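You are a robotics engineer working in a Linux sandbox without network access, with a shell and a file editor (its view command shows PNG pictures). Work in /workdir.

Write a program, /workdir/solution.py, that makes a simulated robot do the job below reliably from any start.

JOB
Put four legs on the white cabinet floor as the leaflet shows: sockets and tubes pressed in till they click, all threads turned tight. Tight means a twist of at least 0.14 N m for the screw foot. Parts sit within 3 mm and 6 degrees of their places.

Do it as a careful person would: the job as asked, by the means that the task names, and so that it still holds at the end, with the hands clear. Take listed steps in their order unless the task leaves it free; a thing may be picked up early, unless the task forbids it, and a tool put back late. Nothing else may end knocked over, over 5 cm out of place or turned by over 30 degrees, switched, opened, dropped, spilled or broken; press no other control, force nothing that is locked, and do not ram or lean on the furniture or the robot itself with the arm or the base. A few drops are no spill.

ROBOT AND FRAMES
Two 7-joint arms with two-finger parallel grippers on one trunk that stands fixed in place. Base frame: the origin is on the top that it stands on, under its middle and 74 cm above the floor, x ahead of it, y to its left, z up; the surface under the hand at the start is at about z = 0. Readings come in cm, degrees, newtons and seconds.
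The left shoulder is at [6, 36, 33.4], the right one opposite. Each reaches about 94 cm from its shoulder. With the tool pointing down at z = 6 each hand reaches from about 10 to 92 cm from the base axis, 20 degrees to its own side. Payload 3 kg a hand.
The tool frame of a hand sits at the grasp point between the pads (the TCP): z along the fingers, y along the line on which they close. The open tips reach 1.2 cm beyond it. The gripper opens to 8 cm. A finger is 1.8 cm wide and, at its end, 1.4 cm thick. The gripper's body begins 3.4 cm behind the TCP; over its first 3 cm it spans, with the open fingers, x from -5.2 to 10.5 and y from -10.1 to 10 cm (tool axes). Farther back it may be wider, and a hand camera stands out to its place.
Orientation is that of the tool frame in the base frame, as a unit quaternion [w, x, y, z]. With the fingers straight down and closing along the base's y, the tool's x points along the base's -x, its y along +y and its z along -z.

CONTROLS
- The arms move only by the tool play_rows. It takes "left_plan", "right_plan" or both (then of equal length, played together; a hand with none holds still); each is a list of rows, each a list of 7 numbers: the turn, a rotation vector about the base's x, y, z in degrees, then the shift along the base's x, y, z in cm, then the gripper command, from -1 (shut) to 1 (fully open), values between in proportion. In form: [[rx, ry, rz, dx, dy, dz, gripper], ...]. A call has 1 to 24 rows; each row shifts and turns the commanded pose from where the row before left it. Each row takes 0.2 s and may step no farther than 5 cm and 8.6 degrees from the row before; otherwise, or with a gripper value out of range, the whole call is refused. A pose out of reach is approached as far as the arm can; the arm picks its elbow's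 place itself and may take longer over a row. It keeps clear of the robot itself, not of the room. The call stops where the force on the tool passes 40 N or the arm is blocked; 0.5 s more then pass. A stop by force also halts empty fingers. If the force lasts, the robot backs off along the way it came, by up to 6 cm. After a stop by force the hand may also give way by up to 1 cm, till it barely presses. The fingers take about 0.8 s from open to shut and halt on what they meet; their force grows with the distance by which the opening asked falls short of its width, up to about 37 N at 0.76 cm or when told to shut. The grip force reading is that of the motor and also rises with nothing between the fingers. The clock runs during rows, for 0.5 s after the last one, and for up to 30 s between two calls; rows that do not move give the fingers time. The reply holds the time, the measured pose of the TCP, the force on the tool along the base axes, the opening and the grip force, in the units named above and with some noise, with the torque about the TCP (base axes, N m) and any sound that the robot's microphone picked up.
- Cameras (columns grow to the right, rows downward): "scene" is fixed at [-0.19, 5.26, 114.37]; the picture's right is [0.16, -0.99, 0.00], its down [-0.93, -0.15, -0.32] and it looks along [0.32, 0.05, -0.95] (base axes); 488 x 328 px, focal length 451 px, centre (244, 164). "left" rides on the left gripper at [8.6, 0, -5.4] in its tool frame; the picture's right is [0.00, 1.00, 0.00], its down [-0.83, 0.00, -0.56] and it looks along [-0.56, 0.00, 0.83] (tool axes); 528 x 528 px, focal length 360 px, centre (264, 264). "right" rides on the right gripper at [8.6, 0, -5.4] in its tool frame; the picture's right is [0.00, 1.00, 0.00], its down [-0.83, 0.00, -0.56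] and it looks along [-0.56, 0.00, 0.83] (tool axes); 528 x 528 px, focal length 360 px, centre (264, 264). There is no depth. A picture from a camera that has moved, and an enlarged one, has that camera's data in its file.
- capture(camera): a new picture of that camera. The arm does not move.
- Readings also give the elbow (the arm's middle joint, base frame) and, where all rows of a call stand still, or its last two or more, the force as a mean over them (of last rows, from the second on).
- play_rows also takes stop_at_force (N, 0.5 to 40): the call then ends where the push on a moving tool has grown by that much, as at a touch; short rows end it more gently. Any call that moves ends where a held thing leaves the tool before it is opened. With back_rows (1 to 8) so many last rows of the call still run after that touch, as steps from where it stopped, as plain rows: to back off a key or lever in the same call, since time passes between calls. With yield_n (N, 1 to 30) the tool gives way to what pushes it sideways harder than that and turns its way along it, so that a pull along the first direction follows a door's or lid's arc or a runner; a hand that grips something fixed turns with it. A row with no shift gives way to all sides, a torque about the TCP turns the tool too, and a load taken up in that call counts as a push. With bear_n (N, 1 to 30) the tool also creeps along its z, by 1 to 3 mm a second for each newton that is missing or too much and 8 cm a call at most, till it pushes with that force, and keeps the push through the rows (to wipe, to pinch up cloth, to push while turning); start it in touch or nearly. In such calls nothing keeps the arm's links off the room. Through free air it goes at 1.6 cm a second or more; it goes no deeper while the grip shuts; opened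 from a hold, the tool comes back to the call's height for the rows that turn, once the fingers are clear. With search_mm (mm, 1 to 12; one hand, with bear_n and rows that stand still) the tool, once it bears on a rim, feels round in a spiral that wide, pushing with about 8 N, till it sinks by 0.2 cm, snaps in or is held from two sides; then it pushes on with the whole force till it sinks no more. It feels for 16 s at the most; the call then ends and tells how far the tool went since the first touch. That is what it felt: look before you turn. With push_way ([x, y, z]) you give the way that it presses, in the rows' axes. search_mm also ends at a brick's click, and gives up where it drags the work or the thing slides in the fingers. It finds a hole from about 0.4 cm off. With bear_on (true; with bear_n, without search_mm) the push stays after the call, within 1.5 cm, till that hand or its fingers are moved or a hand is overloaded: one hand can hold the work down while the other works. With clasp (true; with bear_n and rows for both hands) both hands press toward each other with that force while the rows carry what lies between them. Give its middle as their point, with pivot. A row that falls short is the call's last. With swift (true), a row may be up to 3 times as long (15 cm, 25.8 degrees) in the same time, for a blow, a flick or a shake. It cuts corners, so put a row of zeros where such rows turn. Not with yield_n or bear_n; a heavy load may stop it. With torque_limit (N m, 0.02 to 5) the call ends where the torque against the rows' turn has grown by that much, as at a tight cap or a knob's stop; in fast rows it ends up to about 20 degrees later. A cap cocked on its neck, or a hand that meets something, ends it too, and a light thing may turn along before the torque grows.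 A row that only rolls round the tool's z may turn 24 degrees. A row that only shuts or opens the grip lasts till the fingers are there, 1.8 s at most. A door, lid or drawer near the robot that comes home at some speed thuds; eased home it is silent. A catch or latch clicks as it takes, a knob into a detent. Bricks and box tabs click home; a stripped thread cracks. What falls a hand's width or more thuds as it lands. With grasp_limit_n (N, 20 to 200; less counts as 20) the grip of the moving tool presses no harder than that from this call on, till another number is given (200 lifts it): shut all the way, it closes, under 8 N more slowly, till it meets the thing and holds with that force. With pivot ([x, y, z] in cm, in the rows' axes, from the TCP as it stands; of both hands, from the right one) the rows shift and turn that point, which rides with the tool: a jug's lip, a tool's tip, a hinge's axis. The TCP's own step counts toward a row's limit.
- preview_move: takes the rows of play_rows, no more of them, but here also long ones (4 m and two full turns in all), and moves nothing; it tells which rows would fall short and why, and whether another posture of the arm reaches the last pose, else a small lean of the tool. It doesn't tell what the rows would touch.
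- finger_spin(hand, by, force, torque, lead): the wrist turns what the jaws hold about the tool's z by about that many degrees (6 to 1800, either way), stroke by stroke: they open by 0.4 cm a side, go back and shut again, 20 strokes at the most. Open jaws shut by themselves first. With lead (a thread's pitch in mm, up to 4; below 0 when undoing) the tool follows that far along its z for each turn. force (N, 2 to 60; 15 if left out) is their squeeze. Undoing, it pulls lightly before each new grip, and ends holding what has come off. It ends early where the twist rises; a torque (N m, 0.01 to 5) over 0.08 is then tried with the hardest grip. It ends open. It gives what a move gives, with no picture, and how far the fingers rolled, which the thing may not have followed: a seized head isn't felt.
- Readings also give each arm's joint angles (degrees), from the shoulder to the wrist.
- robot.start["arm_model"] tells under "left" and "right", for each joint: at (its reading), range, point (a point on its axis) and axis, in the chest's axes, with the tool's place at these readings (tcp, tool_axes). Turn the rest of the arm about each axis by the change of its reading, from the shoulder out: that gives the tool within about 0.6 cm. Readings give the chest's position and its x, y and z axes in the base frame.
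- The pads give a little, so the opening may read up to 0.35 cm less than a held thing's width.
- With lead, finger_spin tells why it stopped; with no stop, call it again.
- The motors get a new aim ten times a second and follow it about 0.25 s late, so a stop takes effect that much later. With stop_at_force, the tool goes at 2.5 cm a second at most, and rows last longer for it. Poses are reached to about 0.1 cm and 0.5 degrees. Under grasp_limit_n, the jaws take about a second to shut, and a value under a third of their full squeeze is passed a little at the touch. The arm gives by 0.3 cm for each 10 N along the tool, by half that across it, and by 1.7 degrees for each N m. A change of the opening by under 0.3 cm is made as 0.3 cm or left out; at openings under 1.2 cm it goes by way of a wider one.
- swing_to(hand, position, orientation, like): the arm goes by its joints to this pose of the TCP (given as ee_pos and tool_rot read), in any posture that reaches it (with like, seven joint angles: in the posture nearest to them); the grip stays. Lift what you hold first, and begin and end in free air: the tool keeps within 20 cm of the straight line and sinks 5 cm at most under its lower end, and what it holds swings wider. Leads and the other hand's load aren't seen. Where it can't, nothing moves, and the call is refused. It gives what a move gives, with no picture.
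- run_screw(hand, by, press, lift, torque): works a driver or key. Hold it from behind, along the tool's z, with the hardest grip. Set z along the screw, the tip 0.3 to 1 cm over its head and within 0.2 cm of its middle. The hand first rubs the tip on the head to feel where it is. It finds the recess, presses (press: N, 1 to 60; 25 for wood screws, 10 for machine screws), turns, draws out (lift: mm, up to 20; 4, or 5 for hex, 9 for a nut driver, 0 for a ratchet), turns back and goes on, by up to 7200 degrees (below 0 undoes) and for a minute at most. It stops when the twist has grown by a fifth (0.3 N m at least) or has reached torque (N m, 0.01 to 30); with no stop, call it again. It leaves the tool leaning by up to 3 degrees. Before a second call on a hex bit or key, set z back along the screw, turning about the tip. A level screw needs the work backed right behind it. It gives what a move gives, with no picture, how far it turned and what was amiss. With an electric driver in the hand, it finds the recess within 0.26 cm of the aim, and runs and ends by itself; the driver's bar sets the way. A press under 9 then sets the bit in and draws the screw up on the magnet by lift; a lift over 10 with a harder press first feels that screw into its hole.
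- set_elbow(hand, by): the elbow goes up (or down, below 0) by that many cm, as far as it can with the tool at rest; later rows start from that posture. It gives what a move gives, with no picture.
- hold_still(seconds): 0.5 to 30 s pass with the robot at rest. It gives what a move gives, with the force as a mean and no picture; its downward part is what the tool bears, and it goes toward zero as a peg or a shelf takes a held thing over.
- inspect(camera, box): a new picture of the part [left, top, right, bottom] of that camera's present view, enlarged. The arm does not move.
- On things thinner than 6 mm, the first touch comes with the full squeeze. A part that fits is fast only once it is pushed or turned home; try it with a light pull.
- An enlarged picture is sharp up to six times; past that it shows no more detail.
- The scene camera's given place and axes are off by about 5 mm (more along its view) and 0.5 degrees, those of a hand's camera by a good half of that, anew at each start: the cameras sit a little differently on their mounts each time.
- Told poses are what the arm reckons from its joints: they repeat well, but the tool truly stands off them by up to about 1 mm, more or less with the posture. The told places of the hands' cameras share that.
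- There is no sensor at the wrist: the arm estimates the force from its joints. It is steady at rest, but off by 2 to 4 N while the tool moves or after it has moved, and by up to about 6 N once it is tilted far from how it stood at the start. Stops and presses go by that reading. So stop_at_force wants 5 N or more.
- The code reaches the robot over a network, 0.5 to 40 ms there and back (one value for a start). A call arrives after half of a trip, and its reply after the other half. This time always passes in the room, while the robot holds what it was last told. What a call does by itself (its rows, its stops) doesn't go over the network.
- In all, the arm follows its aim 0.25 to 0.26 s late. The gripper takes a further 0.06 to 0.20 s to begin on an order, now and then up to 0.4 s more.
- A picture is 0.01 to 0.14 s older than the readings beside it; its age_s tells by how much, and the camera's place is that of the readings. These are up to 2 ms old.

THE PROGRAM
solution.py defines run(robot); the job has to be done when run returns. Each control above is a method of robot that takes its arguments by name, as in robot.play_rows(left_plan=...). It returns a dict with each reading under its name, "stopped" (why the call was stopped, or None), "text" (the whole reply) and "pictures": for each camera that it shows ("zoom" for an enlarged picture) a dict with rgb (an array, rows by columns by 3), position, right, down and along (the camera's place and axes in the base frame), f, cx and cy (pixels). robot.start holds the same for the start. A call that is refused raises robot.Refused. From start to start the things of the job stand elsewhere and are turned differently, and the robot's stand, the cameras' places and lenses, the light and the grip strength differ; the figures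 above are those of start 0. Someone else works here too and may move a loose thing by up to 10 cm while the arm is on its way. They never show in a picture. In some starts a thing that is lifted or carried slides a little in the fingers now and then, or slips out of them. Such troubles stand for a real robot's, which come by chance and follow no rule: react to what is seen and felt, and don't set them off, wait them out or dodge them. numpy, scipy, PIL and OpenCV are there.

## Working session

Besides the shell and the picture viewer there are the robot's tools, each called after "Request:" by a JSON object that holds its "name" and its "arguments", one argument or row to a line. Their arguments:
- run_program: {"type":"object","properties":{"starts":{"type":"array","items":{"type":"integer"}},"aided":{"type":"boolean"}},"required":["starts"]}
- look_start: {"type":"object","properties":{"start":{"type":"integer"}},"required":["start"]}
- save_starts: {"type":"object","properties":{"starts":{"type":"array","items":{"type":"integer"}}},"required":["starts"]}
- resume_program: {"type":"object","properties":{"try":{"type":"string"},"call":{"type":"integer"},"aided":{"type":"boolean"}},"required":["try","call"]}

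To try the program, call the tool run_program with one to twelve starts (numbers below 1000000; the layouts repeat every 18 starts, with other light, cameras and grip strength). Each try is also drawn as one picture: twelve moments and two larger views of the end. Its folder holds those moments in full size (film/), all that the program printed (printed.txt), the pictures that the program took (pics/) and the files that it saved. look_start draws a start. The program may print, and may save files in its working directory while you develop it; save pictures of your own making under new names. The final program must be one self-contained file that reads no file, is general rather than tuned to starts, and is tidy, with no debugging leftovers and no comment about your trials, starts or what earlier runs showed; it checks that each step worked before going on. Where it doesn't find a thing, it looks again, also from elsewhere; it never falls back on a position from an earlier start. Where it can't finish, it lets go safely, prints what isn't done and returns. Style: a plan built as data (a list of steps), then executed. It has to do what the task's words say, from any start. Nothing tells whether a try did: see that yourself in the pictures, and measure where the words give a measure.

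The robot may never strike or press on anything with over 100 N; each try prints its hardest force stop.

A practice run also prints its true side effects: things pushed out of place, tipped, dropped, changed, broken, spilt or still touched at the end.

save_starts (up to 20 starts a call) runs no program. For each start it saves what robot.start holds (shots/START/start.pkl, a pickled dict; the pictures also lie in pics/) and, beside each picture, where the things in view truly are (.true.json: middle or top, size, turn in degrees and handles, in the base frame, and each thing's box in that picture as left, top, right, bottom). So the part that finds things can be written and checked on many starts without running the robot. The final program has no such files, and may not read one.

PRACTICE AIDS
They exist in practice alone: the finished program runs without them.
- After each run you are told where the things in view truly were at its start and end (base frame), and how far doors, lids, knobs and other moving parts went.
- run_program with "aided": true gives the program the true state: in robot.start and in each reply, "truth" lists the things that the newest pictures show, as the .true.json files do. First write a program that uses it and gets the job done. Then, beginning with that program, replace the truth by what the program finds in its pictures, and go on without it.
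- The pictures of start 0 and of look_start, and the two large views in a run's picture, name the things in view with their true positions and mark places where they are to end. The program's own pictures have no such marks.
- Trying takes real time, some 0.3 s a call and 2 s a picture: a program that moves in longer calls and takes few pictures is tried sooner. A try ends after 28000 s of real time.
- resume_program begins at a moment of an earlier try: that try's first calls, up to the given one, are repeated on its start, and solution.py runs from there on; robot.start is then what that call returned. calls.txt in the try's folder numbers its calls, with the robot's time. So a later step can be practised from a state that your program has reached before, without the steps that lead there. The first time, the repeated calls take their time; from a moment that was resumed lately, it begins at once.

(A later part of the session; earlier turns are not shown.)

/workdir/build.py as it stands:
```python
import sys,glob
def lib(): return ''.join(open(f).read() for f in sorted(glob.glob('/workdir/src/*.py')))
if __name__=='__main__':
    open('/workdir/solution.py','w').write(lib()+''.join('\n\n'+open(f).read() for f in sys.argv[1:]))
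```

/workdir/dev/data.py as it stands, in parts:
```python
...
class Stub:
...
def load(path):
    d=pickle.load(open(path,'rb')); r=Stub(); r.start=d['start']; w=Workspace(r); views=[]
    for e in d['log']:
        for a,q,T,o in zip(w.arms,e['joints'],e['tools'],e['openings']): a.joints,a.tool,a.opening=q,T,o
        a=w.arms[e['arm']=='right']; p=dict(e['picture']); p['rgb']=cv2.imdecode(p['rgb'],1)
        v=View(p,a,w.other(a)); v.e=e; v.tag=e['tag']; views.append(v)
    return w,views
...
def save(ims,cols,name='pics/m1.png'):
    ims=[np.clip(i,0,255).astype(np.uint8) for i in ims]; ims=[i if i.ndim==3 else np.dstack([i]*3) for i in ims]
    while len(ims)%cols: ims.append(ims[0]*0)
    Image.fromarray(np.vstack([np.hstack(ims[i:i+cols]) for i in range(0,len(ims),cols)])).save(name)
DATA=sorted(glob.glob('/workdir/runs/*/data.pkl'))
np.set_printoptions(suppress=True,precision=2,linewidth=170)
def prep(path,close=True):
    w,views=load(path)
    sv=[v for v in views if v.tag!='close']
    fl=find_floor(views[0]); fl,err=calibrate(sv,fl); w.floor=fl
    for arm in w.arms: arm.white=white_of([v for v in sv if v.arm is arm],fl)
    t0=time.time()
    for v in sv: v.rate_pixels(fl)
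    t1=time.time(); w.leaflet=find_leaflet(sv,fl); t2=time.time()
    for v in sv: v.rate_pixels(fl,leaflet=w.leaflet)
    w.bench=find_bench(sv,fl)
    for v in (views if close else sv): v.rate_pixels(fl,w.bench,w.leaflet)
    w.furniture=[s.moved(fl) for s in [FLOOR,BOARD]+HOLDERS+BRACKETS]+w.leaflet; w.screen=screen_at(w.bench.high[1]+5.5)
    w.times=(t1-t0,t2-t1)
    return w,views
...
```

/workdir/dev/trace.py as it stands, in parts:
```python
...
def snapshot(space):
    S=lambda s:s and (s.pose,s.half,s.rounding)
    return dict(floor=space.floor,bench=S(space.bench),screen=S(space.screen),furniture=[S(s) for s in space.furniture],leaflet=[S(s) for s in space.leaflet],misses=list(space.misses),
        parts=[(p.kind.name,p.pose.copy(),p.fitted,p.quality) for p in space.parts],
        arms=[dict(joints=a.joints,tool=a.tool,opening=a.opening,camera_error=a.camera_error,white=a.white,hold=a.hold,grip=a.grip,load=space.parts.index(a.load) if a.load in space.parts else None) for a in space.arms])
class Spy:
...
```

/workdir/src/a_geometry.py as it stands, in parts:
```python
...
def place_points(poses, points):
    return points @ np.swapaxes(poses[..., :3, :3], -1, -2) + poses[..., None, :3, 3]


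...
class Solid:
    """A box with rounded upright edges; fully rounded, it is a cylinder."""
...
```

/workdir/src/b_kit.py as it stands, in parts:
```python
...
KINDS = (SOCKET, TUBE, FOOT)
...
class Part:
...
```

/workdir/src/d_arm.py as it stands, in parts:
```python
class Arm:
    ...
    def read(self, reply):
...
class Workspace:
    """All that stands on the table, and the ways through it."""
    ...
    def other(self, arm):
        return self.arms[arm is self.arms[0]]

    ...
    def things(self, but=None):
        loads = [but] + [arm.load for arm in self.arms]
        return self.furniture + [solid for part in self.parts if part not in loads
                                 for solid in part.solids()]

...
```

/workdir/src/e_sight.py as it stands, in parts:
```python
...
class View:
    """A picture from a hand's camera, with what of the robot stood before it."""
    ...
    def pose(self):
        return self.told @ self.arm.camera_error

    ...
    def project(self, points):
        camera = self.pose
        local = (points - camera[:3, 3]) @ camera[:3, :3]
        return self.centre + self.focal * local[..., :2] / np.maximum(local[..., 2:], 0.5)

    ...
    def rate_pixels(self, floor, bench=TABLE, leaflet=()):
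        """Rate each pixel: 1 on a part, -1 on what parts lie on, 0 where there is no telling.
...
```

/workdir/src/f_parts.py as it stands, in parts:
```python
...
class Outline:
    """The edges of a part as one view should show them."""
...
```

Request:
{"name": "run_program", "arguments": {
  "starts": [0,3,4],
  "aided": true
}}

```text
start 0: the program ran to its end; ended at 462 s after 302 calls; force stops 0; side effects: none; picture: runs/021_start0/film.png
truly, at the start (base frame, cm): leg socket middle [28.0, 36.5, 3.8], turned -90.0 degrees; leg socket middle [30.6, 54.7, 3.6], turned -80.0 degrees; leg socket middle [28.0, -12.5, 3.8], turned -90.0 degrees; leg socket middle [21.6, -31.5, 2.8], turned -142.0 degrees; leg tube middle [39.7, 41.2, 3.2], turned -91.0 degrees; leg tube middle [49.4, 52.1, 3.2], turned -163.0 degrees; leg tube middle [35.3, -8.2, 3.2], turned 72.0 degrees; leg tube middle [38.0, -30.7, 3.2], turned 117.0 degrees; screw foot middle [46.7, 36.5, 3.8], turned -90.0 degrees; screw foot middle [50.4, 44.5, 3.8], turned -137.0 degrees; screw foot middle [49.9, -8.6, 3.8], turned 95.0 degrees; screw foot middle [47.2, -27.0, 3.8], turned 122.0 degrees; leg leaflet middle [65.4, 14.8, 13.3], turned -90.0 degrees; cabinet floor middle [33.7, 12.0, 2.4], turned -90.0 degrees; leg kit board middle [35.5, 12.0, 1.8], turned -90.0 degrees
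truly, at the end (base frame, cm): leg socket middle [28.0, 36.5, 3.8], turned -90.0 degrees; leg socket middle [41.2, 23.5, 4.3], turned -90.0 degrees; leg socket middle [41.2, 0.5, 4.3], turned -90.0 degrees; leg socket middle [21.6, -31.5, 2.8], turned -142.0 degrees; leg tube middle [39.7, 40.4, 3.2], turned -93.0 degrees; leg tube middle [41.2, 0.5, 8.3], turned -174.0 degrees; leg tube middle [35.3, -7.9, 3.2], turned 87.0 degrees; leg tube middle [57.0, -37.0, 4.1], turned -61.0 degrees; screw foot middle [46.7, 36.5, 3.8], turned -90.0 degrees; screw foot middle [50.4, 44.5, 3.8], turned -137.0 degrees; screw foot middle [49.9, -8.6, 3.8], turned 95.0 degrees; screw foot middle [47.2, -27.0, 3.8], turned 122.0 degrees
Setback in "press in the far left tube": the right arm refused to move: it found no way there; nothing moved.
Setback in "press in the far left tube": the right arm refused to move: it found no way there; nothing moved.
Setback in "press in the far left tube": the right arm refused to move: it found no way there; nothing moved.
Not done: press in the far left tube; screw in the far right foot.

start 3: the program ran to its end; ended at 521 s after 370 calls; force stops 0; side effects: none; picture: runs/021_start3/film.png
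truly, at the start (base frame, cm): leg socket middle [28.0, 36.5, 3.8], turned -90.0 degrees; leg socket middle [28.0, 47.0, 3.8], turned -90.0 degrees; leg socket middle [17.0, -16.6, 2.0], turned -179.0 degrees; leg socket middle [32.6, -20.8, 3.8], turned -128.0 degrees; leg tube middle [47.0, 40.4, 3.2], turned -85.0 degrees; leg tube middle [44.0, 53.3, 3.2], turned 171.0 degrees; leg tube middle [38.0, -12.5, 5.6], turned -90.0 degrees; leg tube middle [44.8, -29.8, 3.2], turned 75.0 degrees; screw foot middle [42.0, 33.6, 3.8], turned -141.0 degrees; screw foot middle [51.6, 52.8, 3.8], turned -140.0 degrees; screw foot middle [30.3, -9.4, 3.8], turned 161.0 degrees; screw foot middle [42.5, -22.8, 3.8], turned -86.0 degrees; leg leaflet middle [65.6, 9.7, 13.3], turned -93.0 degrees; cabinet floor middle [33.7, 12.0, 2.4], turned -90.0 degrees; leg kit board middle [35.5, 12.0, 1.8], turned -90.0 degrees
truly, at the end (base frame, cm): leg socket middle [28.0, 36.5, 3.8], turned -90.0 degrees; leg socket middle [28.0, 47.0, 3.8], turned -90.0 degrees; leg socket middle [41.2, 23.5, 4.3], turned 90.0 degrees; leg socket middle [41.2, 0.5, 4.3], turned -90.0 degrees; leg tube middle [47.0, 40.3, 3.2], turned -85.0 degrees; leg tube middle [41.2, 23.5, 8.3], turned 9.0 degrees; leg tube middle [41.2, 0.5, 8.3], turned -75.0 degrees; leg tube middle [44.8, -29.8, 3.2], turned 75.0 degrees; screw foot middle [42.0, 33.6, 3.8], turned -141.0 degrees; screw foot middle [51.6, 52.8, 3.8], turned -140.0 degrees; screw foot middle [30.3, -9.4, 3.8], turned 161.0 degrees; screw foot middle [41.2, 0.5, 12.9], turned -36.0 degrees
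Setback in "press in the far right tube": the tube was not recognised in the fingers.
Setback in "screw in the far right foot": the left arm refused to move: 1980.0 is not a number from -1800 to 1800.
Setback in "screw in the far right foot": the left arm refused to move: 1980.0 is not a number from -1800 to 1800.
Setback in "screw in the far right foot": the right arm refused to move: 1980.0 is not a number from -1800 to 1800.
Not done: screw in the far right foot.

start 4: the program ran to its end; ended at 455 s after 319 calls; force stops 0; side effects: none; picture: runs/021_start4/film.png
truly, at the start (base frame, cm): leg socket middle [28.0, 36.5, 3.8], turned -90.0 degrees; leg socket middle [29.6, 55.9, 2.8], turned -114.0 degrees; leg socket middle [17.6, -14.0, 2.8], turned 144.0 degrees; leg socket middle [23.6, -29.2, 3.5], turned 103.0 degrees; leg tube middle [49.1, 40.2, 3.2], turned -124.0 degrees; leg tube middle [38.9, 53.1, 3.2], turned -117.0 degrees; leg tube middle [33.9, -10.2, 5.6], turned 151.0 degrees; leg tube middle [38.0, -23.0, 5.6], turned -90.0 degrees; screw foot middle [46.1, 33.2, 3.8], turned -98.0 degrees; screw foot middle [49.4, 53.6, 3.8], turned -40.0 degrees; screw foot middle [41.6, -16.2, 3.8], turned 140.0 degrees; screw foot middle [49.7, -20.6, 3.8], turned 88.0 degrees; leg leaflet middle [65.7, 10.2, 13.3], turned -89.0 degrees; cabinet floor middle [33.7, 12.0, 2.4], turned -90.0 degrees; leg kit board middle [35.5, 12.0, 1.8], turned -90.0 degrees
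truly, at the end (base frame, cm): leg socket middle [41.2, 23.5, 4.3], turned -90.0 degrees; leg socket middle [41.2, 0.5, 4.3], turned -90.0 degrees; leg socket middle [17.6, -14.0, 2.8], turned 144.0 degrees; leg socket middle [23.6, -29.2, 3.5], turned 103.0 degrees; leg tube middle [49.1, 40.2, 3.2], turned -124.0 degrees; leg tube middle [38.9, 53.1, 3.2], turned -117.0 degrees; leg tube middle [41.2, 0.5, 8.3], turned 167.0 degrees; leg tube middle [41.2, 23.5, 8.3], turned 59.0 degrees; screw foot middle [46.1, 33.2, 3.8], turned -98.0 degrees; screw foot middle [41.2, 0.5, 12.9], turned -68.0 degrees; screw foot middle [41.6, -16.2, 3.8], turned 140.0 degrees; screw foot middle [49.7, -20.6, 3.8], turned 88.0 degrees
Setback in "screw in the far right foot": the left arm refused to move: 1932.126610825713 is not a number from -1800 to 1800.
Setback in "screw in the far right foot": the left arm refused to move: 1980.0 is not a number from -1800 to 1800.
Setback in "screw in the far right foot": the left arm refused to move: 1980.0 is not a number from -1800 to 1800.
Not done: screw in the far right foot.
```

```bash
cd /workdir && cut -c1-250 runs/021_start0/log.txt
```

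```text
  69.8   calibrate -> (array([33.71, 12.07,  3.3 ]), 170, np.float64(0.38)) (0.2s cpu)
  69.8   note_parts -> views [1, 2, 3, 4, 5, 6, 7, 8, 9, 10, 11, 12, 13, 14, 15, 16]
            socket [ 28.03 -12.42   3.84] t2 q1.01
            socket [30.61 54.78  3.66] t2 q0.94
            socket [27.98 36.53  3.74] t1 q0.94
            socket [ 21.57 -31.44   2.9 ] t24 q0.91
            foot [49.91 -8.53  3.93] t1 q0.76
            foot [50.46 44.75  3.97] t5 q0.74
            tube [35.25 -8.04  3.34] t92 q0.70
            tube [ 37.91 -30.68   3.28] t91 q0.69
            tube [49.41 52.26  3.5 ] t87 q0.69
            foot [46.66 36.51  3.93] t0 q0.68
            foot [ 47.14 -26.98   3.82] t3 q0.67
            tube [39.74 41.18  3.26] t93 q0.60 (8.9s cpu)
  69.8  take_bearings -> (array([ -7.79, -47.43, -46.7 ]), array([77.21, 71.08,  0.  ])) (13.5s cpu)
  69.8  fit_part ======== socket [  7.5 -11.5   0. ] call 62
  69.8    next_grasp -> left socket [ 28.03 -12.42   3.84] t2 q1.01 fit c1.2 w3.9 z0.9 s0.0 p0 slant2 o6.1 (4.0s cpu)
  96.6    recognise -> (np.True_, [17, 18], 'socket [ 28.   -12.55   3.57] t0 q0.95', 'err [ 0.   -0.05 -0.23] tilt 0.1/0', 'last 1.05') (0.4s cpu)
 101.6    recognise -> (np.True_, [17, 18, 19], 'socket [ 28.03 -12.54   3.58] t0 q0.91', 'err [ 0.03 -0.04 -0.22] tilt 0.4/0', 'last 0.93') (0.6s cpu)
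 101.6   pick_up left socket [ 28.03 -12.54   3.58] t0 q0.91 fit c0.9 w3.9 z0.9 s0.0 p0 slant0 o6.1
 107.2    . play_rows {'stop_at_force': 10} [ 28.12 -12.57   4.8 ] F [ 1.9 -0.5  1.7] o6.10 
 112.4    . play_rows {'stop_at_force': 20} [ 27.96 -12.5   11.76] F [-0.4  0.1 -0.6] o3.91 
 112.4   pick_up -> o3.91 (0.0s cpu)
 115.0     look_at_load -> v20 moved 0.33 hold [0.07 0.02 0.91] axis [-0.01  0.   -1.  ] q0.79 err [ 0.07 -0.06  0.02] tilt 0.4/1 (0.1s cpu)
 117.1    look_at_load -> v21 moved 0.05 hold [0.1  0.03 0.89] axis [-0.01  0.   -1.  ] q0.56 err [ 0.13 -0.06  0.05] tilt 0.4/1 (0.5s cpu)
 121.2    . play_rows {'stop_at_force': 6} [41.12  0.63  6.37] F [ 1.3  1.5 -0.7] o3.91 ['stopped in row 4 (left hand): the force on the tool changed by as much as was asked; the commanded pose now li']
 129.7    . play_rows {'bear_n': 30, 'search_mm': 4, 'push_way': [0, 0, -1]} [41.2   0.51  5.28] F [-1.1  0.2 -0.2] o3.91 ['the left tool went since the first touch: [0.03, -0.01, -0.11]', 'heard: snap', 'stopped in row 3 (left hand): it sank and bea
 129.7    let go socket [41.29  0.47  4.39] t0 q0.91 tool [41.2   0.51  5.28]
 133.9    . play_rows {'stop_at_force': 15} [41.29  0.55 12.32] F [ 0.4  0.  -0.4] o5.51 
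 133.9   put_in -> (True, 'socket [41.21  0.57  4.37] t0 q0.91') (0.7s cpu)
 133.9  fit_part ======== socket [ 7.5 11.5  0. ] call 94
 133.9    next_grasp -> left socket [30.61 54.78  3.66] t2 q0.94 fit c2.3 w3.9 z1.4 s-0.0 p-30 slant29 o6.1 (2.6s cpu)
 145.6    recognise -> (np.True_, [22, 23], 'socket [30.67 54.82  3.57] t0 q0.92', 'err [ 0.07  0.12 -0.03] tilt 0.3/0', 'last 0.92') (0.4s cpu)
 151.2    recognise -> (np.True_, [22, 23, 24], 'socket [30.62 54.79  3.58] t0 q0.85', 'err [ 0.02  0.09 -0.02] tilt 0.2/0', 'last 1.00') (0.5s cpu)
 151.2   pick_up left socket [30.62 54.79  3.58] t0 q0.85 fit c2.0 w3.9 z0.9 s0.0 p30 slant30 o6.1
 156.4    . play_rows {'stop_at_force': 10} [30.73 54.79  4.74] F [ 0.5 -2.3  1.3] o6.10 
 161.4    . play_rows {'stop_at_force': 20} [30.74 54.75 11.72] F [-0.4  0.7  0.7] o3.89 
 161.4   pick_up -> o3.89 (0.0s cpu)
 166.6     look_at_load -> v25 moved 0.19 hold [-0.3   0.04  1.04] axis [ 0.5  -0.01 -0.87] q1.05 err [-0.07  0.01  0.06] tilt 0.3/0 (0.1s cpu)
 168.7    look_at_load -> v26 moved 0.10 hold [-0.25  0.02  0.99] axis [ 0.5  -0.   -0.86] q0.96 err [-0.13  0.05  0.13] tilt 0.6/0 (0.1s cpu)
 170.8    . play_rows {'stop_at_force': 6} [41.49 23.58  6.5 ] F [-1.2 -0.6  0.8] o3.89 ['stopped in row 4 (left hand): the force on the tool changed by as much as was asked; the commanded pose now li']
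 173.9    . play_rows {'bear_n': 30, 'search_mm': 4, 'push_way': [0, 0, -1]} [41.38 23.52  5.49] F [0.3 0.8 3.4] o3.89 ['the left tool went since the first touch: [-0.04, -0.03, -0.94]', 'heard: snap', 'stopped in row 3 (left hand): it sank and bears
 173.9    let go socket [41.1  23.53  4.51] t0 q0.85 tool [41.38 23.52  5.49]
 178.4    . play_rows {'stop_at_force': 15} [44.93 23.58 11.57] F [-0.8  0.8 -1.3] o5.47 
 178.4   put_in -> (True, 'socket [41.21 23.57  4.37] t0 q0.85') (0.3s cpu)
 178.4  fit_part ======== tube [  7.5 -11.5   0. ] call 123
 178.4    next_grasp -> left tube [49.41 52.26  3.5 ] t87 q0.69 fit c3.1 w3.4 z2.0 s-0.0 p60 slant27 o5.6 (1.9s cpu)
 186.1    recognise -> (np.True_, [27, 28], 'tube [49.33 52.14  3.21] t89 q0.77', 'err [-0.07  0.04  0.01] tilt 89.5/90', 'last 0.83') (0.5s cpu)
 194.2    recognise -> (np.True_, [27, 28, 29], 'tube [49.35 52.15  3.2 ] t90 q0.75', 'err [-0.05  0.05 -0.  ] tilt 89.8/90', 'last 0.76') (0.6s cpu)
 194.2   pick_up left tube [49.35 52.15  3.2 ] t90 q0.75 fit c3.8 w3.4 z2.0 s-0.0 p60 slant30 o5.6
 199.6    . play_rows {'stop_at_force': 10} [48.76 54.16  3.48] F [0.5 0.6 0.4] o5.58 
 204.6    . play_rows {'stop_at_force': 20} [48.75 54.16 10.45] F [ 1.1  0.4 -3.5] o3.31 
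 204.6   pick_up -> o3.31 (0.0s cpu)
 211.7     look_at_load -> v30 moved 0.07 hold [-1.78  0.01  1.34] axis [ 0.87  0.   -0.5 ] q0.65 err [-0.04  0.01 -0.03] tilt 0.3/0 (0.1s cpu)
 213.8    look_at_load -> v31 moved 0.08 hold [-1.72  0.01  1.3 ] axis [ 0.87  0.   -0.5 ] q0.57 err [ 0.02  0.   -0.  ] tilt 0.4/1 (0.4s cpu)
 218.1    . play_rows {'stop_at_force': 6} [41.02  0.52 10.6 ] F [ 1.7  0.3 -0.3] o3.31 ['stopped in row 12 (left hand): the force on the tool changed by as much as was asked; the commanded pose now l']
 226.1    . play_rows {'bear_n': 30, 'search_mm': 4, 'push_way': [0, 0, -1]} [40.96  0.42 10.46] F [0.  1.9 2. ] o3.31 ['the left tool went since the first touch: [-0.04, -0.08, -0.15]', 'heard: snap', 'stopped in row 3 (left hand): it sank and bears
 226.1    let go tube [41.24  0.5   8.32] t1 q0.75 tool [40.96  0.42 10.46]
 230.6    . play_rows {'stop_at_force': 15} [35.15 -1.19 13.84] F [ 0.2  2.2 -0.5] o4.91 
 230.6   put_in -> (True, 'tube [41.21  0.57  8.3 ] t0 q0.75') (0.6s cpu)
 230.6  fit_part ======== tube [ 7.5 11.5  0. ] call 150
 230.6    next_grasp -> right tube [ 37.91 -30.68   3.28] t91 q0.69 fit c4.9 w3.4 z2.0 s-0.0 p60 slant34 o5.6 (1.5s cpu)
 242.9    recognise -> (np.True_, [32, 33], 'tube [ 37.71 -30.28   3.12] t92 q0.75', 'err [-0.09  0.12 -0.08] tilt 92.2/91', 'last 0.77') (0.4s cpu)
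 254.0    recognise -> (np.True_, [32, 33, 34], 'tube [ 37.73 -30.28   3.13] t91 q0.76', 'err [-0.07  0.12 -0.07] tilt 91.2/91', 'last 0.72') (0.6s cpu)
 254.0   pick_up right tube [ 37.73 -30.28   3.13] t91 q0.76 fit c5.2 w3.4 z2.0 s-0.0 p60 slant35 o5.6
 259.5    . play_rows {'stop_at_force': 10} [ 35.94 -31.34   3.3 ] F [-0.7  0.   0.8] o5.60 
 266.0    . play_rows {'stop_at_force': 20} [ 35.93 -31.4   10.33] F [-0.4  0.7 -3.1] o3.37 
 266.0   pick_up -> o3.37 (0.0s cpu)
 267.5     SETBACK in carry : the right arm refused to move: it found no way there; nothing moved view 34 call 174
 267.5  lay_aside 
 267.5    SETBACK in carry : the right arm refused to move: it found no way there; nothing moved view 34 call 174
 273.8  . play_rows {'stop_at_force': 6} [ 35.92 -31.36   3.31] F [0.6 0.1 0.5] o3.37 ['stopped in row 8 (right hand): the force on the tool changed by as much as was asked; the commanded pose now l']
 273.8  let go tube [ 37.76 -30.24   3.11] t91 q0.76 tool [ 35.92 -31.36   3.31]
 278.1  . play_rows {'stop_at_force': 15} [ 33.63 -34.69   8.95] F [ 0.6  2.1 -2.8] o4.97 
 278.1  survey 
 316.7   note_parts -> views [35, 36, 37, 38, 39, 40, 41, 42, 43, 44]
            socket [27.99 36.5   3.8 ] t1 q0.94
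            socket [ 21.62 -31.4    2.98] t25 q0.92
            foot [49.97 -8.59  3.86] t2 q0.75
            tube [39.7  40.39  3.11] t90 q0.71
            foot [46.69 36.43  3.79] t2 q0.70
            tube [ 37.75 -30.22   3.34] t92 q0.70
            foot [50.47 44.57  3.85] t2 q0.69
            foot [ 47.15 -27.15   3.76] t8 q0.69
            tube [35.36 -7.83  3.43] t92 q0.58 (6.1s cpu)
 316.7  fit_part ======== tube [ 7.5 11.5  0. ] call 210
 316.7    next_grasp -> right tube [ 37.75 -30.22   3.34] t92 q0.70 fit c5.0 w3.4 z2.0 s-0.0 p60 slant35 o5.6 (1.3s cpu)
 332.2    recognise -> (np.True_, [45, 46], 'tube [ 37.77 -30.19   3.12] t92 q0.76', 'err [-0.03  0.11 -0.08] tilt 91.9/91', 'last 0.77') (0.3s cpu)
 343.2    recognise -> (np.True_, [45, 46, 47], 'tube [ 37.79 -30.19   3.14] t91 q0.77', 'err [-0.01  0.11 -0.06] tilt 91.2/91', 'last 0.71') (0.5s cpu)
 343.2   pick_up right tube [ 37.79 -30.19   3.14] t91 q0.77 fit c5.1 w3.4 z2.0 s-0.0 p60 slant35 o5.6
 348.7    . play_rows {'stop_at_force': 10} [ 35.85 -31.31   3.29] F [-0.4 -0.1  0.9] o5.56 
 353.9    . play_rows {'stop_at_force': 20} [ 36.02 -31.38  10.32] F [-0.6  0.9 -3. ] o3.37 
 353.9   pick_up -> o3.37 (0.0s cpu)
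 355.4     SETBACK in carry : the right arm refused to move: it found no way there; nothing moved view 47 call 231
 355.4  lay_aside 
 355.4    SETBACK in carry : the right arm refused to move: it found no way there; nothing moved view 47 call 231
 361.6  . play_rows {'stop_at_force': 6} [ 35.97 -31.28   3.4 ] F [ 1.5 -0.3  0.2] o3.37 ['stopped in row 8 (right hand): the force on the tool changed by as much as was asked; the commanded pose now l']
 361.6  let go tube [ 37.82 -30.17   3.2 ] t91 q0.77 tool [ 35.97 -31.28   3.4 ]
 365.9  . play_rows {'stop_at_force': 15} [ 33.66 -34.66   9.09] F [ 0.1  2.  -1.8] o4.97 
 365.9  survey 
 402.3   note_parts -> views [48, 49, 50, 51, 52, 53, 54, 55, 56, 57]
            socket [27.99 36.5   3.85] t1 q0.94
            socket [ 21.6  -31.44   2.91] t24 q0.90
            foot [50.   -8.54  3.87] t1 q0.76
            foot [ 47.27 -27.35   3.75] t16 q0.72
            tube [ 37.84 -30.04   3.35] t90 q0.72
            foot [50.66 44.62  3.98] t8 q0.69
            tube [39.72 40.36  3.23] t91 q0.68
            foot [46.7  36.4   3.82] t3 q0.67
            tube [35.36 -7.82  3.25] t91 q0.62 (6.2s cpu)
 402.3  fit_part ======== tube [ 7.5 11.5  0. ] call 267
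 402.3    next_grasp -> right tube [ 37.84 -30.04   3.35] t90 q0.72 fit c4.8 w3.4 z2.0 s-0.0 p60 slant33 o5.6 (1.4s cpu)
 419.9    recognise -> (np.True_, [58, 59], 'tube [ 37.77 -30.05   3.18] t90 q0.73', 'err [-0.03  0.05 -0.02] tilt 90.2/90', 'last 0.80') (0.4s cpu)
 431.8    recognise -> (np.True_, [58, 59, 60], 'tube [ 37.8  -30.06   3.19] t90 q0.76', 'err [-0.    0.04 -0.01] tilt 90.0/90', 'last 0.73') (0.5s cpu)
 431.8   pick_up right tube [ 37.8  -30.06   3.19] t90 q0.76 fit c4.9 w3.4 z2.0 s-0.0 p60 slant32 o5.6
 437.2    . play_rows {'stop_at_force': 10} [ 36.   -31.18   3.49] F [-0.5 -0.4  0.2] o5.56 
 441.5    . play_rows {'stop_at_force': 20} [ 35.96 -31.21  10.47] F [-0.6  0.6  0.1] o3.37 
 441.5   pick_up -> o3.37 (0.0s cpu)
 441.5     SETBACK in carry : the right arm refused to move: it found no way there; nothing moved view 60 call 286
 441.5  lay_aside 
 449.7    look_at_load -> v61 moved 0.26 hold [-1.66  0.01  1.35] axis [ 0.88  0.01 -0.48] q0.87 err [0.02 0.09 0.01] tilt 1.8/1 (0.1s cpu)
 453.4   . play_rows {'stop_at_force': 5} [ 56.97 -37.42   6.27] F [-1.1  0.7  0.9] o3.37 ['stopped in row 10 (right hand): the force on the tool changed by as much as was asked; the commanded pose now ']
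 453.4   let go tube [ 56.98 -37.02   4.16] t0 q0.76 tool [ 56.97 -37.42   6.27]
 457.7   . play_rows {'stop_at_force': 15} [ 57.19 -43.63   9.6 ] F [-2.3  2.4 -0.3] o4.97 
 457.7  lay_aside ->  (0.2s cpu)
 462.2  END cpu 56 views 62
```

```bash
cd /workdir && grep -v "play_rows {'stop_at_force': \(10\|20\|15\)}.*[0-9] $" runs/021_start3/log.txt | grep -v '^            [a-z]* \[' | cut -c1-230
```

```text
  69.4   calibrate -> (array([33.68, 11.97,  3.3 ]), 164, np.float64(0.52)) (0.2s cpu)
  69.4   note_parts -> views [1, 2, 3, 4, 5, 6, 7, 8, 9, 10, 11, 12, 13, 14, 15, 16]
  69.4  take_bearings -> (array([ -5.42, -47.6 , -46.7 ]), array([77.78, 70.04,  0.  ])) (12.5s cpu)
  69.4  fit_part ======== socket [  7.5 -11.5   0. ] call 60
  69.4    next_grasp -> left socket [ 32.51 -20.87   3.77] t7 q1.01 fit c1.3 w3.9 z0.9 s0.0 p0 slant7 o6.1 (3.8s cpu)
  95.3    recognise -> (np.True_, [17, 18], 'socket [ 32.7  -20.87   3.84] t8 q0.90', 'err [ 0.1  -0.07  0.04] tilt 8.0/7', 'last 0.97') (0.5s cpu)
 101.3    recognise -> (np.True_, [17, 18, 19], 'socket [ 32.66 -20.85   3.84] t8 q0.84', 'err [ 0.06 -0.05  0.04] tilt 7.7/7', 'last 0.88') (0.8s cpu)
 101.3   pick_up left socket [ 32.66 -20.85   3.84] t8 q0.84 fit c1.4 w3.9 z0.9 s0.0 p0 slant8 o6.1
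 111.6   pick_up -> o3.90 (0.0s cpu)
 115.4     look_at_load -> v20 moved 0.17 hold [ 0.02 -0.03  1.13] axis [-0.02  0.   -1.  ] q0.81 err [-0.06 -0.03  0.13] tilt 1.3/1 (0.1s cpu)
 117.5    look_at_load -> v21 moved 0.08 hold [ 0.04 -0.06  1.11] axis [-0.02  0.   -1.  ] q0.63 err [-0.09 -0.07  0.09] tilt 0.4/1 (0.1s cpu)
 120.3    . play_rows {'stop_at_force': 6} [41.2   0.49  5.73] F [ 0.5 -1.7  1.1] o3.90 ['stopped in row 7 (left hand): the force on the tool changed by as much as was asked; the commanded pose now li']
 126.1    . play_rows {'bear_n': 30, 'search_mm': 4, 'push_way': [0, 0, -1]} [41.18  0.5   5.58] F [-0.1 -0.2 -0.7] o3.90 ['the left tool went since the first touch: [-0.03, 0.05, -0.11]', 'heard: snap', 'stopped in row 3 (left ha
 126.1    let go socket [41.13  0.45  4.47] t1 q0.84 tool [41.18  0.5   5.58]
 130.3   put_in -> (True, 'socket [41.16  0.46  4.37] t0 q0.84') (0.3s cpu)
 130.3  fit_part ======== socket [ 7.5 11.5  0. ] call 91
 130.3    next_grasp -> left socket [ 17.   -16.69   2.11] t25 q0.70 fit c2.1 w3.9 z1.4 s-0.0 p45 slant20 o6.1 (2.5s cpu)
 138.9    recognise -> (np.True_, [22, 23], 'socket [ 17.02 -16.71   2.1 ] t24 q0.76', 'err [ 0.02 -0.11  0.1 ] tilt 24.2/25', 'last 0.80') (0.3s cpu)
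 144.1    recognise -> (np.True_, [22, 23, 24], 'socket [ 17.05 -16.71   2.09] t24 q0.78', 'err [ 0.05 -0.11  0.09] tilt 24.4/25', 'last 0.91') (0.6s cpu)
 144.1   pick_up left socket [ 17.05 -16.71   2.09] t24 q0.78 fit c2.5 w3.9 z1.4 s-0.0 p45 slant21 o6.1
 154.2   pick_up -> o3.82 (0.0s cpu)
 159.1     look_at_load -> v25 moved 0.20 hold [-0.87 -0.04  1.21] axis [ 0.72  0.   -0.69] q1.12 err [-0.01  0.02  0.19] tilt 1.2/1 (0.1s cpu)
 161.1    look_at_load -> v26 moved 0.04 hold [-0.89 -0.05  1.21] axis [ 0.72  0.   -0.69] q0.94 err [-0.03 -0.06  0.18] tilt 0.3/1 (0.1s cpu)
 164.7    . play_rows {'stop_at_force': 6} [41.19 23.2   6.93] F [-1.2  1.2 -5.1] o3.82 ['stopped in row 4 (left hand): the force on the tool changed by as much as was asked; the commanded pose now li']
 171.2    . play_rows {'bear_n': 30, 'search_mm': 4, 'push_way': [0, 0, -1]} [41.19 23.21  5.96] F [-0.5  0.7 -1.9] o3.82 ['the left tool went since the first touch: [-0.02, 0.03, -0.11]', 'heard: snap', 'stopped in row 3 (left ha
 171.2    let go socket [41.14 23.46  4.48] t0 q0.78 tool [41.19 23.21  5.96]
 175.7   put_in -> (True, 'socket [41.2  23.46  4.37] t0 q0.78') (0.3s cpu)
 175.7  fit_part ======== tube [  7.5 -11.5   0. ] call 120
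 175.7    next_grasp -> left tube [ 38.09 -12.58   5.56] t1 q0.51 fit c0.9 w3.4 z2.0 s0.0 p0 slant1 o5.6 (3.3s cpu)
 185.7    recognise -> (np.True_, [27, 28], 'tube [ 37.98 -12.47   5.57] t1 q0.68', 'err [-0.02  0.03 -0.03] tilt 1.1/0', 'last 0.64') (0.2s cpu)
 191.0    recognise -> (np.True_, [27, 28, 29], 'tube [ 38.   -12.46   5.56] t1 q0.70', 'err [-0.    0.04 -0.04] tilt 0.9/0', 'last 0.68') (0.4s cpu)
 191.0   pick_up left tube [ 38.   -12.46   5.56] t1 q0.70 fit c1.1 w3.4 z2.0 s0.0 p0 slant1 o5.6
 201.2   pick_up -> o3.35 (0.0s cpu)
 203.8      SETBACK in look_at_load : the tube was not recognised in the fingers view 30 call 138
 203.8  lay_aside 
 210.5    look_at_load -> v31 moved 0.40 hold [ 0.11 -0.08  1.94] axis [ 0.    0.01 -1.  ] q0.84 err [-0.09  0.07  0.28] tilt 0.3/0 (0.1s cpu)
 213.7   . play_rows {'stop_at_force': 5} [63.09 43.86  6.31] F [-1.9 -1.6  0.1] o3.35 ['stopped in row 8 (left hand): the force on the tool changed by as much as was asked; the commanded pose now li']
 213.7   let go tube [63.03 43.97  4.37] t0 q0.70 tool [63.09 43.86  6.31]
 218.0  lay_aside ->  (0.3s cpu)
 218.0  survey 
 249.6   note_parts -> views [32, 33, 34, 35, 36, 37, 38, 39, 40, 41]
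 249.6  fit_part ======== tube [  7.5 -11.5   0. ] call 178
 249.6    next_grasp -> left tube [63.06 43.9   4.17] t0 q0.96 fit c1.1 w3.4 z2.0 s0.0 p0 slant0 o5.6 (2.7s cpu)
 266.2    recognise -> (np.True_, [42, 43], 'tube [63.07 43.9   4.05] t0 q0.94', 'err [-0.03  0.   -0.05] tilt 0.2/0', 'last 0.91') (0.2s cpu)
 271.2    recognise -> (np.True_, [42, 43, 44], 'tube [63.05 43.9   4.05] t0 q0.89', 'err [-0.05 -0.   -0.05] tilt 0.3/0', 'last 0.93') (0.4s cpu)
 271.2   pick_up left tube [63.05 43.9   4.05] t0 q0.89 fit c1.0 w3.4 z2.0 s0.0 p0 slant0 o5.6
 281.3   pick_up -> o3.41 (0.0s cpu)
 287.2     look_at_load -> v45 moved 0.23 hold [-0.06 -0.09  2.22] axis [ 0.01  0.   -1.  ] q0.44 err [-0.05  0.02  0.11] tilt 0.4/0 (0.4s cpu)
 289.5    look_at_load -> v46 moved 0.14 hold [-0.03 -0.07  2.2 ] axis [ 0.  0. -1.] q0.46 err [-0.04  0.08  0.04] tilt 0.2/1 (0.4s cpu)
 295.0    . play_rows {'stop_at_force': 6} [41.22  0.48 10.69] F [-0.4 -1.   0.8] o3.38 ['stopped in row 12 (left hand): the force on the tool changed by as much as was asked; the commanded pose now l']
 302.7    . play_rows {'bear_n': 30, 'search_mm': 4, 'push_way': [0, 0, -1]} [41.23  0.5  10.56] F [-0.5 -1.2 -0.3] o3.38 ['the left tool went since the first touch: [0.0, 0.04, -0.12]', 'heard: snap', 'stopped in row 3 (left hand
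 302.7    let go tube [41.18  0.52  8.36] t0 q0.89 tool [41.23  0.5  10.56]
 307.0   put_in -> (True, 'tube [41.16  0.46  8.3 ] t0 q0.89') (1.0s cpu)
 307.0  fit_part ======== tube [ 7.5 11.5  0. ] call 209
 307.0    next_grasp -> left tube [44.03 53.46  3.21] t88 q0.79 fit c3.8 w3.4 z3.1 s0.0 p75 slant13 o5.6 (1.6s cpu)
 315.9    recognise -> (np.True_, [47, 48], 'tube [44.02 53.38  3.12] t92 q0.76', 'err [ 0.02  0.08 -0.08] tilt 92.2/91', 'last 0.75') (0.4s cpu)
 321.7    recognise -> (np.True_, [47, 48, 49], 'tube [44.   53.38  3.18] t90 q0.82', 'err [-0.    0.08 -0.02] tilt 90.5/91', 'last 0.88') (0.5s cpu)
 321.7   pick_up left tube [44.   53.38  3.18] t90 q0.82 fit c4.0 w3.4 z3.1 s0.0 p75 slant16 o5.6
 332.2   pick_up -> o3.30 (0.0s cpu)
 339.2     look_at_load -> v50 moved 0.60 hold [-3.12 -0.07  1.04] axis [ 0.96 -0.01 -0.27] q0.54 err [ 0.13  0.1  -0.02] tilt 0.7/1 (0.3s cpu)
 341.7    look_at_load -> v51 moved 0.41 hold [-3.19 -0.07  1.04] axis [ 0.96 -0.01 -0.27] q0.55 err [ 0.18  0.   -0.06] tilt 0.1/0 (0.3s cpu)
 344.1    look_at_load -> v52 moved 0.43 hold [-3.31 -0.02  0.97] axis [ 0.98 -0.02 -0.21] q0.44 err [ 0.25  0.13 -0.15] tilt 3.3/0 (0.3s cpu)
 346.2    look_at_load -> v53 moved 0.40 hold [-3.3  -0.04  1.13] axis [ 0.97  0.   -0.25] q0.43 err [ 0.11 -0.01 -0.19] tilt 2.7/3 (0.3s cpu)
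 350.4    . play_rows {'stop_at_force': 6} [41.47 23.57 13.52] F [ 0.5 -2.8  2.1] o3.30 ['stopped in row 6 (left hand): the force on the tool changed by as much as was asked; the commanded pose now li']
 360.6    . play_rows {'bear_n': 30, 'search_mm': 4, 'push_way': [0, 0, -1]} [41.51 23.57 11.54] F [-4.1  0.  -0.9] o3.30 ['the left tool went since the first touch: [0.02, -0.05, -0.16]', 'heard: snap', 'stopped in row 3 (left ha
 360.6    let go tube [41.21 23.42  8.07] t1 q0.82 tool [41.51 23.57 11.54]
 365.2   put_in -> (True, 'tube [41.2  23.46  8.3 ] t0 q0.82') (1.4s cpu)
 365.2  fit_part ======== foot [  7.5 -11.5   0. ] call 244
 365.2    next_grasp -> left foot [ 42.48 -23.03   3.68] t1 q0.71 fit c1.1 w5.1 z1.5 s0.0 p0 slant1 o7.3 (3.3s cpu)
 377.5    recognise -> (np.True_, [54, 55], 'foot [ 42.51 -22.8    3.74] t1 q0.56', 'err [ 0.01  0.   -0.06] tilt 1.4/0', 'last 0.64') (0.5s cpu)
 382.2    recognise -> (np.True_, [54, 55, 56], 'foot [ 42.51 -22.72   3.76] t2 q0.57', 'err [ 0.01  0.08 -0.04] tilt 2.1/0', 'last 0.63') (0.6s cpu)
 382.2   pick_up left foot [ 42.51 -22.72   3.76] t2 q0.57 fit c0.7 w5.1 z1.5 s0.0 p0 slant2 o7.3
 392.2   pick_up -> o5.12 (0.0s cpu)
 395.3     look_at_load -> v57 moved 0.30 hold [-0.01 -0.03  1.55] axis [ 0.01 -0.01 -1.  ] q0.63 err [0.   0.02 0.16] tilt 0.7/2 (0.1s cpu)
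 397.3    look_at_load -> v58 moved 0.16 hold [ 0.1  -0.03  1.48] axis [ 0.01 -0.01 -1.  ] q0.54 err [0.04 0.17 0.21] tilt 0.6/2 (0.4s cpu)
 399.6    . play_rows {'stop_at_force': 6} [41.24  0.35 16.29] F [ 0.1 -2.5 -0.5] o5.12 ['stopped in row 4 (left hand): the force on the tool changed by as much as was asked; the commanded pose now li']
 403.0    . play_rows {'bear_n': 9, 'search_mm': 4, 'push_way': [0, 0, -1]} [41.23  0.55 14.68] F [ 0.3 -0.8  1.7] o5.12 ['the left tool went since the first touch: [-0.04, 0.14, -1.56]', 'stopped in row 3 (left hand): it sank and
 404.0    look_at_load -> v59 moved 0.24 hold [ 0.23 -0.03  1.44] axis [-0.04 -0.01 -1.  ] q0.55 err [0.05 0.29 0.34] tilt 2.3/0 (0.4s cpu)
 404.0    let go foot [41.25  0.79 13.24] t2 q0.57 tool [41.23  0.55 14.68]
 408.6   put_in -> (False, 'foot [41.16  0.46 12.92] t0 q0.57') (0.9s cpu)
 408.6   screw_tight 
 412.8    check_in_place -> ([60], 'foot [41.12  0.48 13.1 ] t1 q0.73', array([0.04, 1.38, 0.71]), 'err [-0.08 -0.02  0.2 ] tilt 0.7/0') (0.0s cpu)
 419.0    SETBACK in screw_tight : the left arm refused to move: 1980.0 is not a number from -1800 to 1800 view 60 call 282
 419.0  survey 
 451.7   note_parts -> views [61, 62, 63, 64, 65, 66, 67, 68, 69, 70]
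 451.7  fit_part ======== foot [  7.5 -11.5   0. ] call 314
 451.7   screw_tight 
 463.0    check_in_place -> ([71], 'foot [41.11  0.52 13.14] t2 q0.76', array([0.08, 1.42, 1.93]), 'err [-0.09  0.02  0.24] tilt 1.9/0') (0.0s cpu)
 469.2    SETBACK in screw_tight : the left arm refused to move: 1980.0 is not a number from -1800 to 1800 view 71 call 324
 469.2  survey 
 500.1   note_parts -> views [72, 73, 74, 75, 76, 77, 78, 79, 80, 81]
 500.1  fit_part ======== foot [  7.5 -11.5   0. ] call 356
 500.1   screw_tight 
 510.1    check_in_place -> ([82], 'foot [41.11  0.28 13.05] t2 q0.74', array([0.19, 1.33, 1.81]), 'err [-0.09 -0.22  0.15] tilt 1.8/0') (0.0s cpu)
 516.4    SETBACK in screw_tight : the right arm refused to move: 1980.0 is not a number from -1800 to 1800 view 82 call 365
 520.5  END cpu 69 views 83
```

```bash
cd /workdir && cat > dev/replay.py <<'E'
import build,sys,pickle,glob,time,json; exec(build.lib()); exec(open('/workdir/dev/data.py').read())
class Run:
    def __init__(s,name):
        s.path=sorted(glob.glob('/workdir/runs/*'+name))[-1]; s.d=pickle.load(open(s.path+'/trace.pkl','rb')); s.views=s.d['views']
        s.pics=[f for f in sorted(glob.glob(s.path+'/pics/*.png'),key=lambda f:int(f.split('/')[-1].split('_')[0])) if not f.split('/')[-1].startswith('000_')]
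    def space(s,k):
        st=s.views[k]['state']; r=Stub(); r.start=s.d['start']; w=Workspace(r); S=lambda v:v and Solid(*v)
        w.floor=st['floor']; w.bench=S(st['bench']); w.screen=S(st['screen']); w.furniture=[S(v) for v in st['furniture']]; w.leaflet=[S(v) for v in st['leaflet']]; w.misses=list(st['misses'])
        w.parts=[Part([q for q in KINDS if q.name==n][0],P.copy(),f,q) for n,P,f,q in st['parts']]
        for a,e in zip(w.arms,st['arms']):
            for key in('joints','tool','opening','camera_error','white','hold','grip'): setattr(a,key,e[key])
            a.load=None if e['load'] is None else w.parts[e['load']]
        return w
    def view(s,k,w=None,like=None):
        own=s.space(k); e=s.views[k]; a=own.arms[e['arm']=='right']; p=dict(e['pic']); p['rgb']=np.asarray(Image.open(s.pics[k]).convert('RGB'))
        v=View(p,a,own.other(a)); v.k=k; v.e=e; w=w or own; v.arm=w.arms[e['arm']=='right']
        if v.arm.white is not None: v.rate_pixels(w.floor,w.bench,w.leaflet)
        return w,v
    def truth(s,k,p):
        ts=[t for t in s.views[k]['truth'] if t['name'].endswith(p.kind.name)]
        return min(ts,key=lambda t:np.linalg.norm(p.middle-t['centre'])) if ts else None
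def overlay(v,p,occ=(),crop=(84,168,444,528),z=1.4):
    im=255*np.clip(v.rgb/255,0,1)**0.6; M=np.array([[z,0,-z*crop[0]],[0,z,-z*crop[1]]]); im=cv2.warpAffine(im,M,(int(z*(crop[2]-crop[0])),int(z*(crop[3]-crop[1]))),flags=cv2.INTER_CUBIC)
    o=Outline(p,v,list(occ))
    for q,out in zip(v.project(place_points(p.pose,o.points))*z+M[:,2],o.outer): cv2.circle(im,tuple(np.round(q*8).astype(int)),10,(255,0,0) if out else (0,255,255),-1,shift=3)
    cv2.putText(im,'v%d'%v.k,(4,16),0,0.6,(255,255,0),2)
    return im
E
cat > t.py <<'E'
exec(open('dev/replay.py').read())
ims=[]
for name,ks in (('021_start3',(30,45,50,52,57,58,59,21)),('021_start0',(31,))):
    r=Run(name); print(len(r.pics),len(r.views))
    for k in ks:
        w,v=r.view(k); a=v.arm; p=a.load
        if 'hold' in v.e: p.pose=a.tool@v.e['hold']
        t=r.truth(k,p); print(k,p.middle-t['centre'],t['tilt'],t['foot_top_z'])
        p.pose=pose(t['centre'],p.pose[:3,:3])
        ims.append(overlay(v,p,w.things()))
save(ims,3)
E
python t.py
```

```text
83 83
30 [-0.05  0.01 -0.08] 0 [10.0, 18.2]
45 [-0.05  0.02  0.11] 0 [9.9, 18.2]
50 [ 0.13  0.1  -0.02] 1 [9.8, 18.1]
52 [ 0.25  0.13 -0.15] 0 [7.2, 15.5]
57 [0.   0.02 0.16] 2 [15.9, 20.7]
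58 [0.04 0.17 0.21] 2 [12.9, 17.6]
59 [0.05 0.29 0.34] 0 [10.7, 15.2]
21 [-0.09 -0.07  0.09] 1 [3.8, 8.1]
62 62
31 [ 0.02  0.   -0.  ] 1 [7.1, 15.4]
```

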